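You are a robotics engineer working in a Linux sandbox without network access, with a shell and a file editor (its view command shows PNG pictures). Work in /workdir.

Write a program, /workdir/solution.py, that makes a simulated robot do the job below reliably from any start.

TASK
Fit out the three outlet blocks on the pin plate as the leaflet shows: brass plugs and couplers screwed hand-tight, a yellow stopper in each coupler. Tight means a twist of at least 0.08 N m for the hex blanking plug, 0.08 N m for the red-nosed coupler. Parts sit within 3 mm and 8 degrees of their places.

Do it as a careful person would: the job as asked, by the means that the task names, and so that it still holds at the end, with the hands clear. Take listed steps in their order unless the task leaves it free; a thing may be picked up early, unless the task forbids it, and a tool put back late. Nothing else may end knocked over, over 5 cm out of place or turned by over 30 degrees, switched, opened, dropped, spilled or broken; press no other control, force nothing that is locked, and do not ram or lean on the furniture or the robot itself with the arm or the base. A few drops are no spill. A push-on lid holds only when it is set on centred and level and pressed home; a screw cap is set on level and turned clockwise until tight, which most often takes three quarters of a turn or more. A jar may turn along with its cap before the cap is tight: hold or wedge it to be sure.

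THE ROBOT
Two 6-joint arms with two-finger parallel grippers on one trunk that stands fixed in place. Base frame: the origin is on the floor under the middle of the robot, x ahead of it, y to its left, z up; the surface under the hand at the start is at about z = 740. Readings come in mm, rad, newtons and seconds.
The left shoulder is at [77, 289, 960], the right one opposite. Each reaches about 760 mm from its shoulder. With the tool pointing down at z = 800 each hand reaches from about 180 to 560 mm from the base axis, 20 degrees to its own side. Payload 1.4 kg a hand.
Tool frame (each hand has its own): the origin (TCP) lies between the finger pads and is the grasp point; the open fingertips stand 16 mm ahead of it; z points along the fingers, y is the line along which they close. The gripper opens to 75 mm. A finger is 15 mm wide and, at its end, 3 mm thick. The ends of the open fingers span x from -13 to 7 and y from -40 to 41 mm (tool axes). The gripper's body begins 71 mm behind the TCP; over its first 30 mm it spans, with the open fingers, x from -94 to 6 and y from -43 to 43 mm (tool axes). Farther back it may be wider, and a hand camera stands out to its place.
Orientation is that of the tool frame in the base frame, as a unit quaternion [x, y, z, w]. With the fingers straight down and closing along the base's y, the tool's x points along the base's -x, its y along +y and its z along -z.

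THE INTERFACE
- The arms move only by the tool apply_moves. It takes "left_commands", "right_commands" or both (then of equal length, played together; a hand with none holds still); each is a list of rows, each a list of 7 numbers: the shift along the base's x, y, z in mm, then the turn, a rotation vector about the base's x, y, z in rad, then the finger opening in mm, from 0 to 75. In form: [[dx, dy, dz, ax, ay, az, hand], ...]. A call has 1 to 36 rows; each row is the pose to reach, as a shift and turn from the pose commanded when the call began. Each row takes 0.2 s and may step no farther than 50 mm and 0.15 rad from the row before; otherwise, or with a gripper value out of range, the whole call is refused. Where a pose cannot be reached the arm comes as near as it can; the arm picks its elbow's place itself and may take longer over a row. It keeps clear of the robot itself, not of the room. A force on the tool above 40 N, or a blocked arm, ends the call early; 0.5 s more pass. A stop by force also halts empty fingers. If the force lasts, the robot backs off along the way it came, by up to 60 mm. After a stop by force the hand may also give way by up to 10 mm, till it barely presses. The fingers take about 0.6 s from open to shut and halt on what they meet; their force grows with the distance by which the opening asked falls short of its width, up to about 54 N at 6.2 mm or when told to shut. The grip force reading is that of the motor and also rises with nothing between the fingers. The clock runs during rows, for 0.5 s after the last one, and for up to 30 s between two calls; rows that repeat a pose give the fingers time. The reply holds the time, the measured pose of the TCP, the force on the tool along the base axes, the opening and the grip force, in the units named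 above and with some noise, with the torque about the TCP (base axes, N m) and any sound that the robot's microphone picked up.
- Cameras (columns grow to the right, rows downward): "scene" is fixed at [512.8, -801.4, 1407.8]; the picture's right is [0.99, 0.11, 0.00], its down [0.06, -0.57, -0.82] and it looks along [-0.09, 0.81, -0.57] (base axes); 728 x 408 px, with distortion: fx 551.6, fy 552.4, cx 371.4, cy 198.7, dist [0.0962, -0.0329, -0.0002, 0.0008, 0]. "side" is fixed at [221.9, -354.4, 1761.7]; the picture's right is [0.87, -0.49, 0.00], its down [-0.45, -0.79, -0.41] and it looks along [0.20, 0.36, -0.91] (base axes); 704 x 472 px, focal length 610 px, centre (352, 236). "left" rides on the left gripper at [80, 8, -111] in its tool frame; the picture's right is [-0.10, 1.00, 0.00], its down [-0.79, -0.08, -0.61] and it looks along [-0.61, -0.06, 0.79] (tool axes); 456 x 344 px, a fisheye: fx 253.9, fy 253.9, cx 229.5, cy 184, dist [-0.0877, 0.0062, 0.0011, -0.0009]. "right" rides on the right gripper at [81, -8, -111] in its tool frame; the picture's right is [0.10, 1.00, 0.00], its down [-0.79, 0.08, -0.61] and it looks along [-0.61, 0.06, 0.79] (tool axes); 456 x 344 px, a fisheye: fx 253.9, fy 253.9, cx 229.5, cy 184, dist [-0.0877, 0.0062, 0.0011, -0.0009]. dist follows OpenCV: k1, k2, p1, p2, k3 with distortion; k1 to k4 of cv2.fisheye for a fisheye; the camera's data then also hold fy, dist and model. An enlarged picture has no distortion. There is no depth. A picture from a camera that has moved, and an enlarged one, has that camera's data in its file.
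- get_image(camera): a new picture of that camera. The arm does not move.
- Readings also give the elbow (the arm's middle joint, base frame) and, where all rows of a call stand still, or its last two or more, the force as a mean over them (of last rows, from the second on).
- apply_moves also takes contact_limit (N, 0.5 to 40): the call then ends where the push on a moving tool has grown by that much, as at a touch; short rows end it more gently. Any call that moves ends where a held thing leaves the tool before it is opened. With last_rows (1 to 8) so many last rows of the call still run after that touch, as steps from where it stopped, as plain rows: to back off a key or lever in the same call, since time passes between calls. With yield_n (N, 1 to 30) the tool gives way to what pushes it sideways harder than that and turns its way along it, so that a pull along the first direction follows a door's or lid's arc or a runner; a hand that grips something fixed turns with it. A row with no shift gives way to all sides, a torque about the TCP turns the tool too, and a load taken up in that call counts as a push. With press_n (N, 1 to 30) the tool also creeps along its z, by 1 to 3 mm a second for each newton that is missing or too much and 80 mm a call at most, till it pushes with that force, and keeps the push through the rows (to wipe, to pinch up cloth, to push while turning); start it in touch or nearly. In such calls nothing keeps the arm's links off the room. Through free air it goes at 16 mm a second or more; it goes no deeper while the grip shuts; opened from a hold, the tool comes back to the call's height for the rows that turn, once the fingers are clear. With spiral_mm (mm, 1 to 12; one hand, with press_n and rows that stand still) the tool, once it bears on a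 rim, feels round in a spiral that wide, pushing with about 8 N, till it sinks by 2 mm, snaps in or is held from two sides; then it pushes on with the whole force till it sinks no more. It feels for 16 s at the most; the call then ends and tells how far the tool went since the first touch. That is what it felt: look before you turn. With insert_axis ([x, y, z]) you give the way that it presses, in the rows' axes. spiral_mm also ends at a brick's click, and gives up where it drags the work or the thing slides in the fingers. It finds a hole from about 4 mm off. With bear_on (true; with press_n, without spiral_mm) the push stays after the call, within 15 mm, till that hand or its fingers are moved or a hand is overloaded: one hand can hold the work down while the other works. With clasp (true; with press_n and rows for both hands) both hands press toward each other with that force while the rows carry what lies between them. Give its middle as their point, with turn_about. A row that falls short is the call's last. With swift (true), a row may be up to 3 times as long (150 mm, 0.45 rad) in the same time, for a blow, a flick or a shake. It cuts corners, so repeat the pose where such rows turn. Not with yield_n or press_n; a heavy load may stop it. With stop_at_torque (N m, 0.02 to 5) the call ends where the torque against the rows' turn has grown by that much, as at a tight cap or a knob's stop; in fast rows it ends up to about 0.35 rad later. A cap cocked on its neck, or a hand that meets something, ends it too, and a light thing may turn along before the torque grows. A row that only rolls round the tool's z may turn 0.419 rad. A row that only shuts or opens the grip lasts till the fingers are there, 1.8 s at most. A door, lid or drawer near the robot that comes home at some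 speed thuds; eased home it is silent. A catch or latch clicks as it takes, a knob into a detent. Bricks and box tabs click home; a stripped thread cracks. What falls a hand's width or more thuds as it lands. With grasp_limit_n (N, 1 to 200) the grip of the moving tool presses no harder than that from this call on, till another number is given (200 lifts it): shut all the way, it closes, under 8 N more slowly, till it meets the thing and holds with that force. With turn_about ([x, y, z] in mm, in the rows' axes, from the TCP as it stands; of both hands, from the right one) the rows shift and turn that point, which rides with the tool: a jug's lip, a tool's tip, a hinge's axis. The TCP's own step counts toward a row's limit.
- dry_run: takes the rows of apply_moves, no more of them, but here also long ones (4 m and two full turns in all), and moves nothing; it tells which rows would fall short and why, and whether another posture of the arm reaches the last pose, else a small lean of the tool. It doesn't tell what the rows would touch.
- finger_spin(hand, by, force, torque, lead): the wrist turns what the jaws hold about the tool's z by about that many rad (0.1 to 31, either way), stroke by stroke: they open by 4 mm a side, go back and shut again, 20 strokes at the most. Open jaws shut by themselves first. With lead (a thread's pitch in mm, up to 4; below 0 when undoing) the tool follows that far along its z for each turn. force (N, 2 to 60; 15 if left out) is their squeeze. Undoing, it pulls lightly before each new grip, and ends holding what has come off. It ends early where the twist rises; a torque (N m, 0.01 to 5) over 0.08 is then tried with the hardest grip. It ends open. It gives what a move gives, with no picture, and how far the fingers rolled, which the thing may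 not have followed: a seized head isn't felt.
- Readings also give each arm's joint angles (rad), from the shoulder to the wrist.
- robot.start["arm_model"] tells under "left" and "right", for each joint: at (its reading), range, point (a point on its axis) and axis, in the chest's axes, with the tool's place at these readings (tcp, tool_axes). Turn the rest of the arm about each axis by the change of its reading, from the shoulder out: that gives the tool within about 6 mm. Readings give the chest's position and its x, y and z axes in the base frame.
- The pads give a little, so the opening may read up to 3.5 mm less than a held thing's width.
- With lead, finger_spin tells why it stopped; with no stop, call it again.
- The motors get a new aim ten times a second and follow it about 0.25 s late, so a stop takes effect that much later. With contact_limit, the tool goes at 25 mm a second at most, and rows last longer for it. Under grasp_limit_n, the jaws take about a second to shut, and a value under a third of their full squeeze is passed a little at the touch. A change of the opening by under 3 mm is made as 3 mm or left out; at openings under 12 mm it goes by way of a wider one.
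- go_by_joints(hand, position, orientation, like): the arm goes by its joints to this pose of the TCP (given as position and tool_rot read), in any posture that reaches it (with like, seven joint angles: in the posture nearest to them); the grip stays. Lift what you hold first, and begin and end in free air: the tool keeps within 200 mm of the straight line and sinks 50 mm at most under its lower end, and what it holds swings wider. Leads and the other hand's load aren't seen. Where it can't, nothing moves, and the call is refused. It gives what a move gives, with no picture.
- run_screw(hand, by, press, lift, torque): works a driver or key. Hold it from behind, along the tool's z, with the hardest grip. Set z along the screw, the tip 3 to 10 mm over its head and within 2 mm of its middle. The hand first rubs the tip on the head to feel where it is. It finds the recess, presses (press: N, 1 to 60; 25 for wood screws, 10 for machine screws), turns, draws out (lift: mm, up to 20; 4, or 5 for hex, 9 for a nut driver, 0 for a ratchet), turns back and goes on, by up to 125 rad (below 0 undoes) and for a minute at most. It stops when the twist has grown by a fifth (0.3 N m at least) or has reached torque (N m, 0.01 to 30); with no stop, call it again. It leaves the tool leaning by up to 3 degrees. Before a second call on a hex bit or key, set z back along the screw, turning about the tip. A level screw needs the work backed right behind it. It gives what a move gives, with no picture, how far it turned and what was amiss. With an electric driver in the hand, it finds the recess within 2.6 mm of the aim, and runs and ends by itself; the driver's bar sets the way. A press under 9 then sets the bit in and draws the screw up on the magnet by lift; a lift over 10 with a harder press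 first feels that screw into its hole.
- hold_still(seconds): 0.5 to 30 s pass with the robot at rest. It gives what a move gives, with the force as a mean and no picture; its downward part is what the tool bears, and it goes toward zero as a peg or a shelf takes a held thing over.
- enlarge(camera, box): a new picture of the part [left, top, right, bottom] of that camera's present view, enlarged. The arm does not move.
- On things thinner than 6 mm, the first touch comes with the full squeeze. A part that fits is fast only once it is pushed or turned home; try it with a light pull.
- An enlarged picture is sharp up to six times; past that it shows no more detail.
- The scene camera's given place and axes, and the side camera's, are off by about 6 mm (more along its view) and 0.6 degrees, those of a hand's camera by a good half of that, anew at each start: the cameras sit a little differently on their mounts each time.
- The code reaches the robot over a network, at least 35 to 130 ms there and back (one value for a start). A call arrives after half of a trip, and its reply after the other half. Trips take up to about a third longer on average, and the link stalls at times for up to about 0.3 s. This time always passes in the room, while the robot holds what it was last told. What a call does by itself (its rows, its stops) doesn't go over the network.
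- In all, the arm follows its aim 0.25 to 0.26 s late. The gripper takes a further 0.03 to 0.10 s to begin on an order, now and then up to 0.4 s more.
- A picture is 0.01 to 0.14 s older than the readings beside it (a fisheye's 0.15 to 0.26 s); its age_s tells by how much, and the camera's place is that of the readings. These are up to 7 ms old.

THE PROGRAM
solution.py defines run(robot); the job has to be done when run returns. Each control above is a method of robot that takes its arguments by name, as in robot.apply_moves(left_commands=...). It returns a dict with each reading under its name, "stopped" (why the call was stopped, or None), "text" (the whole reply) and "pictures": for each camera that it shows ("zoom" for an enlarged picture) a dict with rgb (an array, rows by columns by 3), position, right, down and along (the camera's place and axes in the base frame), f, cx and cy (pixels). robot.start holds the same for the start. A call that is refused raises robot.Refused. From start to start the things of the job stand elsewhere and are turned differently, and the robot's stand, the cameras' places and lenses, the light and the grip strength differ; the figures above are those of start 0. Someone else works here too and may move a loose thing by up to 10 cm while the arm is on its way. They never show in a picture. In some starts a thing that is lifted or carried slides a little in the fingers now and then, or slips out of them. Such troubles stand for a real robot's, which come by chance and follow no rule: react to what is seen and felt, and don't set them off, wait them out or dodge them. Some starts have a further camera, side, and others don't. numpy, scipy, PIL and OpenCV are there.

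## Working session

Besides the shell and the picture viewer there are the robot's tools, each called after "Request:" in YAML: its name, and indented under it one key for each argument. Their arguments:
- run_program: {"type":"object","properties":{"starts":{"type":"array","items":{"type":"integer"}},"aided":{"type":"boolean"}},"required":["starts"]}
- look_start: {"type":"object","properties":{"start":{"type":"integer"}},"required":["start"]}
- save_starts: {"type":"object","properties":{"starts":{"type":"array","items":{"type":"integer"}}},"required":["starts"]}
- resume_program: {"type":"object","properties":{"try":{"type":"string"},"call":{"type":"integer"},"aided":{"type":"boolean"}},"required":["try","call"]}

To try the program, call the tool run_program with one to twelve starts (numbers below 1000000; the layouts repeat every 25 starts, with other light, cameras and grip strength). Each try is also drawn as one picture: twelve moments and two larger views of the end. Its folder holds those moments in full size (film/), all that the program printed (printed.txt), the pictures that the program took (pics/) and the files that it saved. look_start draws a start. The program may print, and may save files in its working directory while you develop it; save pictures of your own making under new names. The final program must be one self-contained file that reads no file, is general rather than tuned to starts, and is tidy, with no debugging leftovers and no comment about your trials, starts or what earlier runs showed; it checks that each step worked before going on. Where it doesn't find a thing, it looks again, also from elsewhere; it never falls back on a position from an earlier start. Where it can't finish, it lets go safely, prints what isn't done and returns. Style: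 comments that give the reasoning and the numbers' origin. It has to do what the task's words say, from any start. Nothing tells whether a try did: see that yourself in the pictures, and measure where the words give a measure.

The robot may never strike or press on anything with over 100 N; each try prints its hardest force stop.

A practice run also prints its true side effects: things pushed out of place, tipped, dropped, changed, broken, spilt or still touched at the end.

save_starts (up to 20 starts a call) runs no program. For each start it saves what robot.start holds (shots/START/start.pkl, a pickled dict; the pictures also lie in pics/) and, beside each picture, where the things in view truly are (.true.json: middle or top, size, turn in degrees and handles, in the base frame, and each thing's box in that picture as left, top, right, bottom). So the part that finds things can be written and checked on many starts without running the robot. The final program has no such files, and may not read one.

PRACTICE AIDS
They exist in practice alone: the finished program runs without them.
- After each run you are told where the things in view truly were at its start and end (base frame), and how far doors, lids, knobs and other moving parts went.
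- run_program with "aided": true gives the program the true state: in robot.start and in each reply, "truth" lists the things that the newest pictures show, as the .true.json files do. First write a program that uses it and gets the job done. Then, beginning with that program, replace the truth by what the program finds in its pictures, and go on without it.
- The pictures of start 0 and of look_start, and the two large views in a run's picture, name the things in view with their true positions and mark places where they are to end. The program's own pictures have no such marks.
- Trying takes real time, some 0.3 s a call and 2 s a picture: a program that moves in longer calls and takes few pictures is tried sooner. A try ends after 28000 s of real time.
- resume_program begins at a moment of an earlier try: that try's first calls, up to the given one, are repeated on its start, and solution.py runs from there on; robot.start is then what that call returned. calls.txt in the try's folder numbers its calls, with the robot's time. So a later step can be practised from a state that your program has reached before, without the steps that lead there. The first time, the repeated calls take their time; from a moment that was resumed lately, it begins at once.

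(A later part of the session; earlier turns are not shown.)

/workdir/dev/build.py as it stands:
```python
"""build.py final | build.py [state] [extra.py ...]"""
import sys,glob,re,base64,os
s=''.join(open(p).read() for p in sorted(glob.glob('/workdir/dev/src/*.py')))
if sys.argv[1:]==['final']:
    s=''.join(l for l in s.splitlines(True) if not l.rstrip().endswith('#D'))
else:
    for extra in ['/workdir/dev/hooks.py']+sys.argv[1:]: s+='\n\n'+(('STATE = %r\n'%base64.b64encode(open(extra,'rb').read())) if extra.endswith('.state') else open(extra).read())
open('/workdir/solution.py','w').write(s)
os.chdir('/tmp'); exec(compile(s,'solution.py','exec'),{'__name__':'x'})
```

```bash
cd /workdir && python3 dev/build.py && wc -l solution.py dev/src/* && ls runs | tail -20
```

```text
  2195 solution.py
   164 dev/src/10_geometry.py
   228 dev/src/20_pictures.py
    86 dev/src/30_bench.py
   152 dev/src/35_shapes.py
   162 dev/src/37_finding.py
   285 dev/src/40_arm.py
   200 dev/src/45_scene.py
   207 dev/src/50_planning.py
   629 dev/src/60_job.py
  4308 total
034_start84
034_start86
034_start87
034_start88
034_start89
035_start75
036_start75
037_start75
038_start80
038_start81
038_start85
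038_start90
038_start91
038_start92
038_start93
038_start94
038_start95
038_start96
038_start97
038_start98
```

```bash
cd /workdir && cat dev/src/60_job.py
```

```text
# ---------------------------------------------------------------- the job

FLAT = np.pi / 3  # of a hexagon
PITCH = 1.33  # 19 threads to the inch
TIGHT = 0.22  # N m as read: the 0.08 asked for, up to 0.09 of friction in the joints, and a margin. The pads slip at 0.4.
PROUD = 2.2  # a part may seem this much too high: the 3 mm allowed, less what a picture errs by


def screwed(home, angle, height):
    """A part's pose, turned clockwise from `home` and at a height over it."""
    return shifted(home @ pose(rot(-angle * Z)), height * Z)


class Job:
    def __init__(self, robot):
        self.arms = [Arm(robot, hand) for hand in SIDE]
        self.arms[0].partner, self.arms[1].partner = self.arms[::-1]
        self.arm = self.arms[0]  # the one at work; the other is parked
        self.scene = Scene()
        self.slots = [Slot(kind, seat) for kind in KINDS for seat in SEATS[::-1]]
        self.slot = self.slots[0]  # the one being filled
        self.goal = np.eye(4)  # the tool's pose at the work in hand
        self.lost_at = None  # where a thing was last, when it has gone

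    # ---- getting about

    @staticmethod
    def parked(arm):
        return inverse(arm.side, pose(tool_turn(0), (250, 450 * arm.side, 1000)))

    def get_bearings(self):
        """Each arm finds its fingers and the board from high up, where there is nothing to run into."""
        for arm in self.arms:
            arm.partner.swing(self.parked(arm.partner))
            self.arm, fingers = arm, False
            for x, y, yaw in ((330, 150, 0), (330, 220, -0.5), (370, 60, 0), (300, 40, -0.6), (400, 200, 0.4), (330, -30, 0.3)):
                arm.swing(inverse(arm.side, pose(tool_turn(yaw * arm.side), (x, y * arm.side, 960))))
                fingers = fingers or arm.find_fingers()
                if fingers and arm.find_board():
                    break
            else:
                raise Trouble("the board was not found")
        feet = blend(*(arm.mounting(arm.errors) for arm in self.arms), 0.5)
        self.scene.base = pose(rot(heading(feet[:3, 0]) * Z), feet[:3, 3] * [1, 1, 0])

    def travel(self, arm, q):
        """Takes an arm to joint angles, on the safest of some arches over the bench."""
        if arm is not self.arm:
            self.travel(self.arm, self.parked(self.arm))
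            self.arm = arm
        start, relief = arm.q, Relief(self.scene)
        if arm.cargo:
            hull = apply(arm.held, arm.cargo.hull[::3])
            body = np.r_[hand_points(arm.opening, arm.opening), np.c_[hull, np.full(len(hull), 4)]]
        else:
            arm.grip, body = OPEN, hand_points(arm.opening, OPEN)
        body[:, 3] += 8  # fast moves cut corners

        def arch(detour, share):
            share = np.asarray(share, float)[..., None]
            along = ramp(share, 0.1, 0.9) if detour.any() else share
            return shifted(arm.tool_at(start + along * (q - start)), ramp(0.5 - np.abs(share - 0.5), 0, 0.2) * detour)

        def cost(detour):
            tools = arch(detour, np.linspace(0, 1, 31)[1:-1])
            room = joint_room(arm.joints_for(tools)).min() - min(joint_room(start), joint_room(q), 0.03)
            return np.sqrt((relief.danger(tools, body) ** 2).mean()) + 100 * (room < -0.01) + distance(detour) / 1000

        detour = min(lattice([0, -40, -90, 40], [0], [0, 30, 70, 120]), key=cost)
        log('    travel', arm.hand, detour, cost(detour))  #D
        arm.sweep(lambda share: arm.joints_for(arch(detour, share)), 25 if arm.cargo else 34)

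    def approach(self, arm, tool):
        self.goal = tool
        self.travel(arm, arm.joints_for(self.scene.above(tool, HOVER)))

    def withdraw(self):
        tool = self.arm.tool
        rise = min(self.goal[2, 3] + HOVER - tool[2, 3], HOVER)
        if rise > 12:
            self.arm.line(*(self.scene.above(tool, height) for height in np.linspace(12, rise, 3)), speed=10)

    # ---- looking

    def zoom(self, point, radius):
        picture = self.arm.masked(self.arm.enlarged(point, radius))
        picture.clear &= ~self.scene.behind_deck(picture.eye[:3, 3], picture.at_height(picture.grid(), TABLE_TOP))
        return picture

    def look(self):
        """Corrects the arm's pose by a wide picture. Gives the picture if that worked."""
        picture = self.arm.masked(self.arm.picture())
        return picture if self.arm.locate([picture], self.scene.landmarks) else None

    def scan(self, picture, tried):
        """Takes a closer look at whatever stands out in a wide picture, unless it is known or its place was `tried`."""
        eye, points = picture.eye[:3, 3], picture.at_height(picture.grid(), BOARD_TOP + 10)
        usable = (cv2.erode(picture.clear, None, iterations=6) > 0) & within(points, WORK_AREA) & (distance(points, eye) < 380)
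        usable &= ~self.scene.behind_deck(eye, points - 6 * self.scene.base[:3, 0])
        blue = cv2.GaussianBlur(picture.tints()[BLUE] * picture.clear, (0, 0), 3)
        # In such pictures a block's inlet gives 0.3 or more of blue, and the faintest part, a plug on wood, 0.1 of jumble.
        for kinds, strength, least, radius in ((KINDS[:1], blue, 0.15, 115), (KINDS[1:], picture.jumble(4), 0.08, 60)):
            for u, v in peaks(strength, least):
                point = points[v, u]
                # A poor likeness may be a piece of something else, such as the port of a block that has been missed.
                known = [thing for thing in self.scene.things if thing.likeness > 0.4 and thing.kind in (BLOCK, *kinds)]
                if (not usable[v, u] or any(distance(point, place) < 10 for place in tried)
                        or any(thing.covers(eye, 2 * point - eye, 7) for thing in known)):
                    continue
                zoom = self.zoom(point, radius)
                keep('scan', self.arm, zoom, at=point)  #D
                for kind in kinds:
                    likeness, T = recognise(zoom, kind, point, self.scene.things)
                    if likeness > 0.12: log('    scan', likeness, describe(kind, T))  #D
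                    if likeness > kind.sure and within(apply(T, kind.centre), WORK_AREA):
                        self.scene.add(Thing(kind, T, likeness))
                tried += [point] * (BLOCK not in kinds)

    def vantages(self, cells):
        """Safe poses from which to look over the bench: their arms, joint angles, cameras' places and the cells they show."""
        x, y, yaw, lean = lattice(np.arange(-150, 151, 75), np.arange(-320, 321, 80), np.arange(-90, 91, 30) * DEG,
                                  np.arange(-0.5, 0.6, 0.25)).T
        relief, views = Relief(self.scene), []
        for arm in self.arms:
            # The camera's view is free of the fingers at 15 degrees to the tool's z; 270 mm away, a part is 20 pixels wide.
            tools = placed(tool_turn(yaw, lean), arm.mount[:3, 3] + 270 * rot(-15 * DEG * Y)[:, 2], np.c_[x, y, BOARD_TOP + 0 * x])
            q, eyes, lens = arm.joints_for(tools), tools @ arm.mount, arm.masked(Picture(arm.lens, np.eye(4)))
            good = (joint_room(q) > 0.15) & (relief.danger(tools, hand_points(OPEN, OPEN) + [0, 0, 0, 20]) < 0.1)
            q, eyes, lens.clear = q[good], eyes[good], cv2.erode(lens.clear, None, iterations=20)
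            sights = cells - eyes[:, None, :3, 3]
            shown = (lens.sees(lens.pixels(sights @ eyes[:, :3, :3])) & (distance(sights) < 350) & (unit(sights)[..., 2] < -0.65)
                     & ~self.scene.behind_deck(eyes[:, None, :3, 3], cells - 15 * self.scene.base[:3, 0]))
            views += zip([arm] * len(q), q, eyes[:, :3, 3], shown)
        return [np.array(column) for column in zip(*views)]

    def go_to_best(self, arms, joints, worth):
        """Goes to the vantage that is worth most for the way there, and gives its number."""
        best = (worth / (3 + np.where(arms == self.arm, np.abs(joints - self.arm.q).max(1), 4))).argmax()
        self.travel(arms[best], joints[best])
        return best

    def search(self, near=None):
        """Looks over the bench, or round `near`, and goes on for a while if a thing is missing. Gives the pictures."""
        cells = lattice(np.arange(-190, 191, 38), np.arange(-380, 381, 38), [BOARD_TOP])
        arms, joints, eyes, shown = self.vantages(cells)
        sights = unit(cells - eyes[:, None])
        unseen = shown.any(0) & (True if near is None else distance(cells[:, :2], near[:2]) < 110)
        worth, enough = shown * (0.02 + unseen), 0.1 * unseen.sum()
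        pictures, tried = [], []
        for look in range(24):
            i = self.go_to_best(arms, joints, worth.sum(1))
            log('  view', arms[i].hand, eyes[i], 'gain', worth[i].sum(), 'unseen', unseen.sum())  #D
            picture = self.look()
            located = picture is not None
            if located:
                self.scan(picture, tried)
                pictures.append(picture)
                unseen &= ~shown[i]
            if unseen.sum() <= enough and (not self.scene.missing() or look >= 11 and self.scene.loose(self.slot.kind)):
                break
            # What was seen is worth little more, and nothing from the same side. Every so often all is tried anew.
            same_side = ramp(distance(sights, sights[i]), 0.6, 0.1)
            worth *= 1 - shown[i] * (0.85 * located + (1 - 0.85 * located) * same_side)
            tried *= look % 8 < 7
        self.scene.weed()
        log('  search over, missing', [kind.name for kind in self.scene.missing()])  #D
        return pictures

    def lose(self, thing, why="is no longer where it was"):
        """Forgets a thing, so that it is sought anew."""
        self.scene.things.remove(thing)
        self.lost_at = thing.centre
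        return Trouble(f"a {thing.kind.name} {why}")

    def find_again(self, thing, afresh):
        """Looks closely at a thing under the hand. `afresh` allows that it has been moved or lies otherwise."""
        located = self.look()
        zoom = self.zoom(thing.centre, thing.kind.size + (30 if afresh else 12))
        results = [follow_up(zoom, thing.kind, thing.pose, 14 if afresh else 7)]
        if afresh:
            results.append(recognise(zoom, thing.kind, thing.centre, self.scene.supposing(gone=[thing]).things))
        likeness, T = max(results, key=lambda result: result[0] - distance(result[1][:3, 3], thing.pose[:3, 3]) / 700)
        keep('again', self.arm, zoom, kind=thing.kind.name, was=thing.pose, found=T, likeness=likeness)  #D
        log('    again', [round(result[0], 2) for result in results], describe(thing.kind, T), 'moved', apply(T, thing.kind.centre) - thing.centre)  #D
        # A thing that is where it was expected needs less proof.
        if likeness < thing.kind.sure * (0.7 if distance(apply(T, thing.kind.centre), thing.centre) < 5 else 1):
            raise self.lose(thing)
        if not located:  # too little of the bench is in view, so the thing itself is the landmark
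            seen = apply(T, thing.kind.centre)
            self.arm.correct(seen, thing.centre)
            T = shifted(T, thing.centre - seen)
        thing.pose, thing.likeness = T, likeness

    def gauge(self, zoom=None, sunk=-1):
        """Measures how the held thing sits in the fingers: afresh, or as a slight correction in the given picture,
        where it is `sunk` so deep into a hole."""
        arm, kind = self.arm, self.arm.cargo.above(sunk)
        if arm.opening < EMPTY:
            raise Trouble(f"the {kind.name} has slipped out")
        centre, reach = apply(arm.held, kind.centre), 4 if zoom else 10
        picture = zoom or self.zoom(apply(arm.tool, centre), kind.size + 14)
        eye, picture.eye = picture.eye, arm.mount
        sight, level, bulk = unit(centre - arm.mount[:3, 3]), np.cross(arm.tool[2, :3], Y), kind.size / BLOCK.size
        unlikely = sight + 10 * level * (level @ sight)
        results = []
        # It may have slid, most likely up or down, or also turned between the pads; either has to look clearly better
        # than no change. The smaller it is, the less its distance and its tilt show.
        for T, play, handicap in ((arm.held, 0.5, 0), (slide(picture, kind, [arm.held], reach)[0][1], 2, 0.05),
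                                  (track(picture, kind, arm.held, reach, [0.07 * Y]), 2, 0.12)):
            T = shifted(T, -sight * (unlikely @ (apply(T, kind.centre) - centre)) / (unlikely @ sight))
            T = refine(picture, kind, T, play * np.array([np.cross(Y, sight), 0.4 * Y, bulk ** 1.5 * sight]),
                       play * bulk * np.diag([0.01, 0.02, 0.01]))
            results.append((likeness(picture, kind, T) - handicap, T))
        score, T = max(results, key=lambda result: result[0])
        log('    gauge', [round(result[0], 2) for result in results], 'shift', apply(T, kind.centre) - apply(arm.held, kind.centre), 'turn', np.degrees(rotvec(T[:3, :3] @ arm.held[:3, :3].T)), 'pinch', apply(inv(T), PINCH), 'w', arm.opening, describe(kind, arm.tool @ T))  #D
        picture.eye = eye
        if score > 0.3 * kind.sure:
            arm.held = T
        keep('gauge', arm, picture)  #D

    def holds_well(self):
        """The pads give by up to 3.5 mm, and a hexagon is 3 mm wider over its corners."""
        return abs(self.arm.opening - grip_width(self.arm.cargo, self.arm.held)) < 4.5

    def check_hold(self):
        if not self.holds_well():
            raise Trouble(f"the fingers have no proper hold of the {self.arm.cargo.name}")

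    # ---- taking and leaving

    def grasp(self, thing, tool, held):
        """Comes down on a thing, with a last look on the way, and grips it."""
        arm, kind, above = self.arm, thing.kind, self.scene.above
        arm.grip = grip_opening(kind, held)
        arm.line(above(tool, HOVER - 10), above(tool, CLOSE))
        if thing.fitted or self.scene.hidden(thing, (arm.tool @ arm.mount)[:3, 3]) > 0.2:
            self.look()
        else:
            pinch, before = apply(inv(held), PINCH), thing.pose
            self.find_again(thing, afresh=False)
            tool = shifted(tool, apply(thing.pose, pinch) - apply(before, pinch))
        arm.line(above(tool, 12), tool, speed=6)
        log('    at grasp', apply(inv(arm.tool) @ tool, PINCH) - PINCH)  #D
        arm.set_grip(0, kind.squeeze)
        log('    shut', apply(inv(arm.tool) @ tool, PINCH) - PINCH, 'w', arm.opening)  #D
        arm.cargo, arm.held = kind, shifted(held, (apply(inv(arm.tool) @ tool, PINCH) - PINCH) * [1, 0, 1])

    def drag(self, block):
        """Draws a block away from the deck, with the shut fingertips 4 mm deep in one of its ports."""
        turns = tool_turn(*lattice(round_about(24), np.arange(-30, 16, 15) * DEG).T).transpose(0, 2, 1)
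        hooks = np.concatenate([placed(turns, port, 12 * Z) for port in BLOCK.PORTS])
        relief = Relief(self.scene.supposing(gone=[block]))
        costs = np.array([rate(arm, relief, BLOCK, block.pose, hooks)[0] for arm in self.arms])
        if costs.min() > HOPELESS:
< truncated lines 257-342 >
...ot to be seen")
        log('    register', (arm.tool @ arm.held)[:3, 3] - slot.mouth, 'tilt', np.degrees((arm.tool @ arm.held)[:2, 2]), 'yaw', np.degrees(heading((arm.tool @ arm.held)[:3, 0])))  #D
        return (arm.tool @ arm.held)[:3, 3] - slot.mouth

    def seek(self, slot, home):
        """Brings the held thing into the slot's mouth.

        The joints stick and have play, so the hand cannot be set to within the millimetre that this needs. Instead
        the thing is stood on the rim and pushed, harder and harder, towards the middle, till it drops in.
        """
        arm = self.arm
        entry = (3 if slot.threaded else slot.depth) / 2  # a thread drops only by its chamfers

        def joints(depth):
            return arm.joints_for(shifted(home, (slot.depth - depth) * Z) @ inv(arm.held))

        arm.line(arm.tool_at(joints(1)), speed=4)
        arm.bear(joints(1), -3.5 * Z)
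        push, last = 0, slot.mouth
        for overshoot in (1.5, 2.5, 3.5, 4, 4, 4, 4):  # by the readings, which also show the joints' play
            off = self.register(slot)
            # It does touch. So if it seems to float over the rim, it is in truth farther along the line of sight.
            sight = slot.mouth - (arm.tool @ arm.mount)[:3, 3]
            farther = -sight / sight[2] * np.clip(off[2], 0, 5)
            arm.held, off = shifted(arm.held, farther @ arm.tool[:3, :3]), off + farther
            if off[2] < -entry or push > 4 and distance(off, last) < 1:  # it has dropped, or the hole holds it fast
                if distance(off[:2]) < 5:
                    return
                break
            way, last = unit(-off * [1, 1, 0]), off
            for push in (1, 1.5, 2, 2.6, 3.2, 4.2):
                arm.bear(joints(2), push * way - 3.5 * Z)
                off = (arm.tool @ arm.held)[:3, 3] - slot.mouth
                log('      slide', push, off)  #D
                if off[2] < -entry or off @ way > overshoot:
                    break
            arm.bear(arm.q, -3.5 * Z)
        raise Trouble("it did not go in")

    def insert(self, slot, tool):
        """Takes the held thing to its slot and sets it in. Gives its pose when home."""
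        arm, home = self.arm, tool @ self.arm.held
        log('  fit', slot, arm.hand, angles(tool))  #D
        self.approach(arm, tool)
        self.look()
        self.gauge()
        self.check_hold()
        arm.line(shifted(home, (slot.depth + 12) * Z) @ inv(arm.held), speed=10)
        self.look()
        self.register(slot, strict=True)
        self.seek(slot, home)
        slot.thing = Thing(slot.kind, shifted(home, (slot.depth - 3) * Z), 1, fitted=True)
        self.scene.add(slot.thing)
        return home

    def retake(self, plan):
        """Grips a part that is in its slot already. Gives its pose when home."""
        thing = plan.slot.thing
        arm, held, home = plan.retake()
        angle = -heading((inv(home) @ thing.pose)[:3, 0]) % FLAT
        thing.pose = screwed(home, angle, thing.pose[2, 3] - home[2, 3])
        log('  retake', arm.hand, angles(thing.pose @ inv(held)))  #D
        self.approach(arm, thing.pose @ inv(held))
        self.look()
        self.grasp(thing, thing.pose @ inv(held), held)
        self.check_hold()
        return home

    def screw(self, slot, home):
        """Turns the held part down, stroke by stroke, till it has withstood the hand in two grips running."""
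        arm, kind, thing, stroke = self.arm, self.arm.cargo, slot.thing, STROKE * 2 * np.pi / len(SPINS)
        withstood = 0

        def path(start, end, pace):
            angles = np.linspace(start, end, int(abs(end - start) / pace) + 2)[1:]
            return [arm.joints_for(screwed(home, angle, height) @ inv(arm.held)) for angle in angles]

        def angle_of(T):
            return wrap(-heading((inv(home) @ T)[:3, 0]) - stroke / 2) + stroke / 2

        angle, height = angle_of(thing.pose), max(thing.pose[2, 3] - home[2, 3], 0)
        for count in range(18):
            # The last strokes are slow, for the stop acts a quarter of a second late.
            free = arm.follow(path(angle, stroke, 0.13 if height > 1.5 else 0.08), -3 * Z, rest=1, stop_at_torque=0.9 * TIGHT)
            reached = stroke if free else angle_of(arm.tool @ arm.held)
            height = max(height - PITCH * (reached - angle) / (2 * np.pi), 0)
            log('    stroke', count, free, np.degrees([angle, reached]), 'height', height, (arm.tool @ arm.held - home)[:3, 3], 'w', arm.opening, 'T', arm.reply[arm.hand + '_ft_torque'] * np.array(10), 'lag', np.degrees(arm.aim - arm.q))  #D
            thing.pose = screwed(home, reached, height)
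            withstood = 0 if free else 1 + withstood * (reached - angle < 0.6)
            if withstood >= 2:
                # The stop takes the hand back a little, and the part with it. So the last twist is a steady one.
                for ahead in np.arange(2, 18, 2) * DEG:
                    arm.follow(path(reached + ahead, reached + ahead, 1))
                    log('      wring', np.degrees(ahead), arm.twist)  #D
                    if arm.twist > TIGHT:
                        return
                reached = angle_of(arm.tool @ arm.held)
            # A new grip, a whole number of the hexagon's flats back.
            angle = (reached + 0.1) % FLAT - 0.1
            arm.follow(path(reached, reached, 1), rest=0)
            arm.set_grip(grip_opening(kind, arm.held))
            arm.held = placed(arm.held[:3, :3], np.r_[apply(inv(arm.held), PINCH)[:2], kind.pinch[2]], PINCH)
            arm.follow(path(reached, angle, 0.14))
            arm.set_grip(0, kind.squeeze)
            self.check_hold()
        raise Trouble("it did not get tight")

    def press(self, slot, home):
        """Pushes the held thing down, harder and harder, till it is home."""
        arm = self.arm
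        for force in (8, 14, 20):
            arm.bear(arm.joints_for(home @ inv(arm.held)), -force * Z)
            if self.register(slot)[2] < 1.5 - slot.depth:
                break
        arm.bear(arm.q, 0 * Z)

    def inspect(self, slot):
        """Looks from the side at what has been put into a slot, to see how far it has gone in."""
        thing, kind, stack = slot.thing, slot.kind, slot.stack(self.scene)
        arms, joints, eyes, shown = self.vantages(np.array([thing.centre, slot.seat[:3, 3]]))
        hidden = sum(other.covers(thing.centre, eyes, 8) for other in self.scene.things if other not in [thing, *stack])
        worth = shown.all(1) * (hidden == 0) * ramp(distance(unit(thing.centre - eyes)[:, :2]), 0.3, 0.65)
        for _ in range(2):
            i = self.go_to_best(arms, joints, worth)
            self.look()
            zoom = self.zoom((thing.centre + apply(slot.seat, BLOCK.HEIGHT * Z)) / 2, 65)
            if stack:
                self.arm.locate([zoom], lambda eye: self.scene.landmarks(eye, stack))
            likeness, T = follow_in(zoom, kind.above(slot.depth - 0.3), shifted(thing.pose, (slot.home[2, 3] + 2 - thing.pose[2, 3]) * Z))
            off = apply(T, kind.centre) - apply(slot.home, kind.centre)
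            keep('fitted', self.arm, zoom, kind=kind.name, found=T, likeness=likeness)  #D
            log('  inspect', likeness, off, 'slant', distance(unit(thing.centre - eyes[i])[:2]), describe(kind, T))  #D
            if likeness > 0.6 * kind.sure and distance(off[:2]) < 2.5 and T[2, 2] > np.cos(6 * DEG):
                thing.home = off[2] < PROUD
                thing.pose = screwed(slot.home, -heading(T[:3, 0]) * slot.threaded, 0 if thing.home else off[2])
                return
            worth *= distance(eyes, eyes[i]) > 120
        slot.thing, slot.driven = None, False
        raise self.lose(thing)

    # ---- the steps in their order

    def foreseen(self, slot):
        """The scene with all that is to be fitted before a slot."""
        earlier = self.slots[:self.slots.index(slot)]
        return self.scene.supposing(added=[Thing(other.kind, other.home, 1, fitted=True) for other in earlier if not other.thing])

    def last_slot(self, kind):
        return [slot for slot in self.slots if slot.kind is kind][-1]

    def plan(self, kind):
        slot = self.slot if kind is self.slot.kind else self.last_slot(kind)
        return Plan(self.foreseen(slot), self.arms, slot)

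    def choose(self, plan):
        """The thing to pick next: the easiest for the slot, unless another has to be moved first."""
        scene, kind, loose = self.scene, self.slot.kind, self.scene.loose(*KINDS)

        def cost(thing, scene=scene):
            return min(plan(thing.kind).pick(scene, thing)[0], 4 * HOPELESS)

        # Some things cannot wait for their turn. A coupler that leans over the board's edge may slide off and roll out of
        # reach; some places behind the plate are in reach only with the hand low over it, and so only while it is bare.
        for thing in loose:
            if not thing.may_stay:
                now = cost(thing, scene.supposing(gone=loose)) if thing.precarious or thing.centre[0] > PLATE[1] else np.inf
                thing.may_stay = now > 0.7 * HOPELESS or not thing.precarious and (
                    cost(thing, self.foreseen(self.last_slot(thing.kind)).supposing(gone=loose)) < now + 5)
        wanted = plan(kind).strays or [thing for thing in loose if not thing.may_stay] or scene.loose(kind)
        costs = {thing: cost(thing) for thing in wanted}
        thing = min(wanted, key=lambda thing: costs[thing] - 3 * thing.likeness)
        if costs[thing] > HOPELESS / 2:
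            neighbours = [other for other in loose if other is not thing and distance(other.centre, thing.centre) < 120]
            if neighbours and cost(thing, scene.supposing(gone=neighbours)) < costs[thing] - 8:
                log('  neighbours of', describe(thing.kind, thing.pose), costs[thing])  #D
                return min(neighbours, key=lambda other: cost(thing, scene.supposing(gone=[other])) + cost(other) / 4
                           + distance(other.centre, thing.centre) / 20)
        return thing

    def advance(self, may_fit):
        """Does what has to be done next for the slot."""
        slot, plan = self.slot, functools.cache(self.plan)
        if slot.thing:
            self.inspect(slot)
            slot.done = slot.thing.home and (slot.driven or not slot.threaded)
            if slot.done:
                return
            if slot.driven:
                slot.driven = False
                raise Trouble("it stands proud")
            home = self.retake(plan(slot.kind))
            if slot.thing.pose[2, 3] > slot.mouth[2] - 1:
                self.seek(slot, home)
        else:
            if not self.arm.cargo:
                if self.lost_at is not None or not self.scene.loose(slot.kind):
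                    near, self.lost_at = self.lost_at, None
                    self.search(near)
                if not self.scene.loose(slot.kind):
                    raise Trouble(f"no {slot.kind.name} is to be found")
                thing = self.choose(plan)
                self.pick(plan(thing.kind), thing)
                if not self.arm.cargo:  # it had to be dragged clear first
                    return
            tool, fits = plan(self.arm.cargo).release(self.arm, may_fit and self.arm.cargo is slot.kind)
            if not fits:
                return self.put_down(tool)
            home = self.insert(slot, tool)
        self.screw(slot, home) if slot.threaded else self.press(slot, home)
        slot.driven = True
        self.let_go()

    def recover(self):
        """Gets the hand clear after a step that failed. It keeps only a thing that it has lifted."""
        arm = self.arm
        arm.shaken()
        self.scene.misses.append(self.goal)
        if arm.cargo and not self.slot.thing:
            arm.set_grip(0, arm.cargo.squeeze)
            if arm.opening > EMPTY and (self.holds_well() or arm.tool[2, 3] > self.goal[2, 3] + 15):
                return self.withdraw()
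            self.lost_at = apply(arm.tool @ arm.held, arm.cargo.centre)
        self.let_go() if arm.cargo else self.withdraw()

    def attempt(self, action, *arguments):
        """Gives whether a step worked. If it did not, the hand is got clear, which may itself take a few tries."""
        for task in (lambda: action(*arguments), self.recover, self.recover, self.recover):
            try:
                task()
                return task != self.recover
            except (Trouble, ValueError) as trouble:  # the latter from a fit or a plan that had nothing to work on
                log('TROUBLE', trouble, '' if isinstance(trouble, Trouble) else 'CRASH ' + __import__('traceback').format_exc())  #D
                print(f"With {self.slot}: {trouble}.")
        return False

    def fill(self, slot):
        """Works at a slot till it is done or too much has gone wrong. A thing that twice failed to go in is gripped anew."""
        self.slot, troubles, in_this_grip = slot, 0, 0
        if not all(other.done for other in self.slots if other.seat is slot.seat and other.kind in slot.bearers):
            return
        if not slot.done: checkpoint(self, 'slot%d' % self.slots.index(slot)); log('SLOT', self.slots.index(slot), slot)  #D
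        for _ in range(20):
            if slot.done or troubles >= 6:
                return
            in_this_grip *= bool(self.arm.cargo)
            if not self.attempt(self.advance, in_this_grip < 2):
                troubles, in_this_grip = troubles + 1, in_this_grip + 1

    def survey(self):
        self.get_bearings()
        pictures = self.search()
        self.scene.find_deck(pictures)
        self.scene.find_leaflet(pictures)
        for thing in self.scene.things: log('  have', thing.likeness, describe(thing.kind, thing.pose))  #D

    def assemble(self):
        for kind in KINDS:
            # A slot that was given up gets another turn before the next step of the leaflet.
            for slot in [slot for slot in self.slots if slot.kind is kind] * 2:
                self.fill(slot)
        # A stopper that is still in its place at the end shows that all under it is, too.
        for slot in self.slots[:-1]:
            if slot.kind is STOPPER and slot.done:
                slot.done = False
                self.fill(slot)

    def retire(self):
        """Leaves the hands empty and clear."""
        for _ in range(4):
            if self.arm.cargo:
                self.attempt(lambda: self.put_down(self.plan(self.arm.cargo).release(self.arm, may_fit=False)[0]))
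            elif self.attempt(self.travel, self.arm, self.parked(self.arm)):
                return


def run(robot):
    robot = Spy(robot)  #D
    job = Job(robot)
    try:
        job.survey()
        job.assemble()
        job.retire()
    except Trouble as trouble:
        print(f"Stopped: {trouble}.")
    for slot in job.slots:
        if not slot.done:
            print(f"Not done: {slot}.")
    log('END')  #D
```

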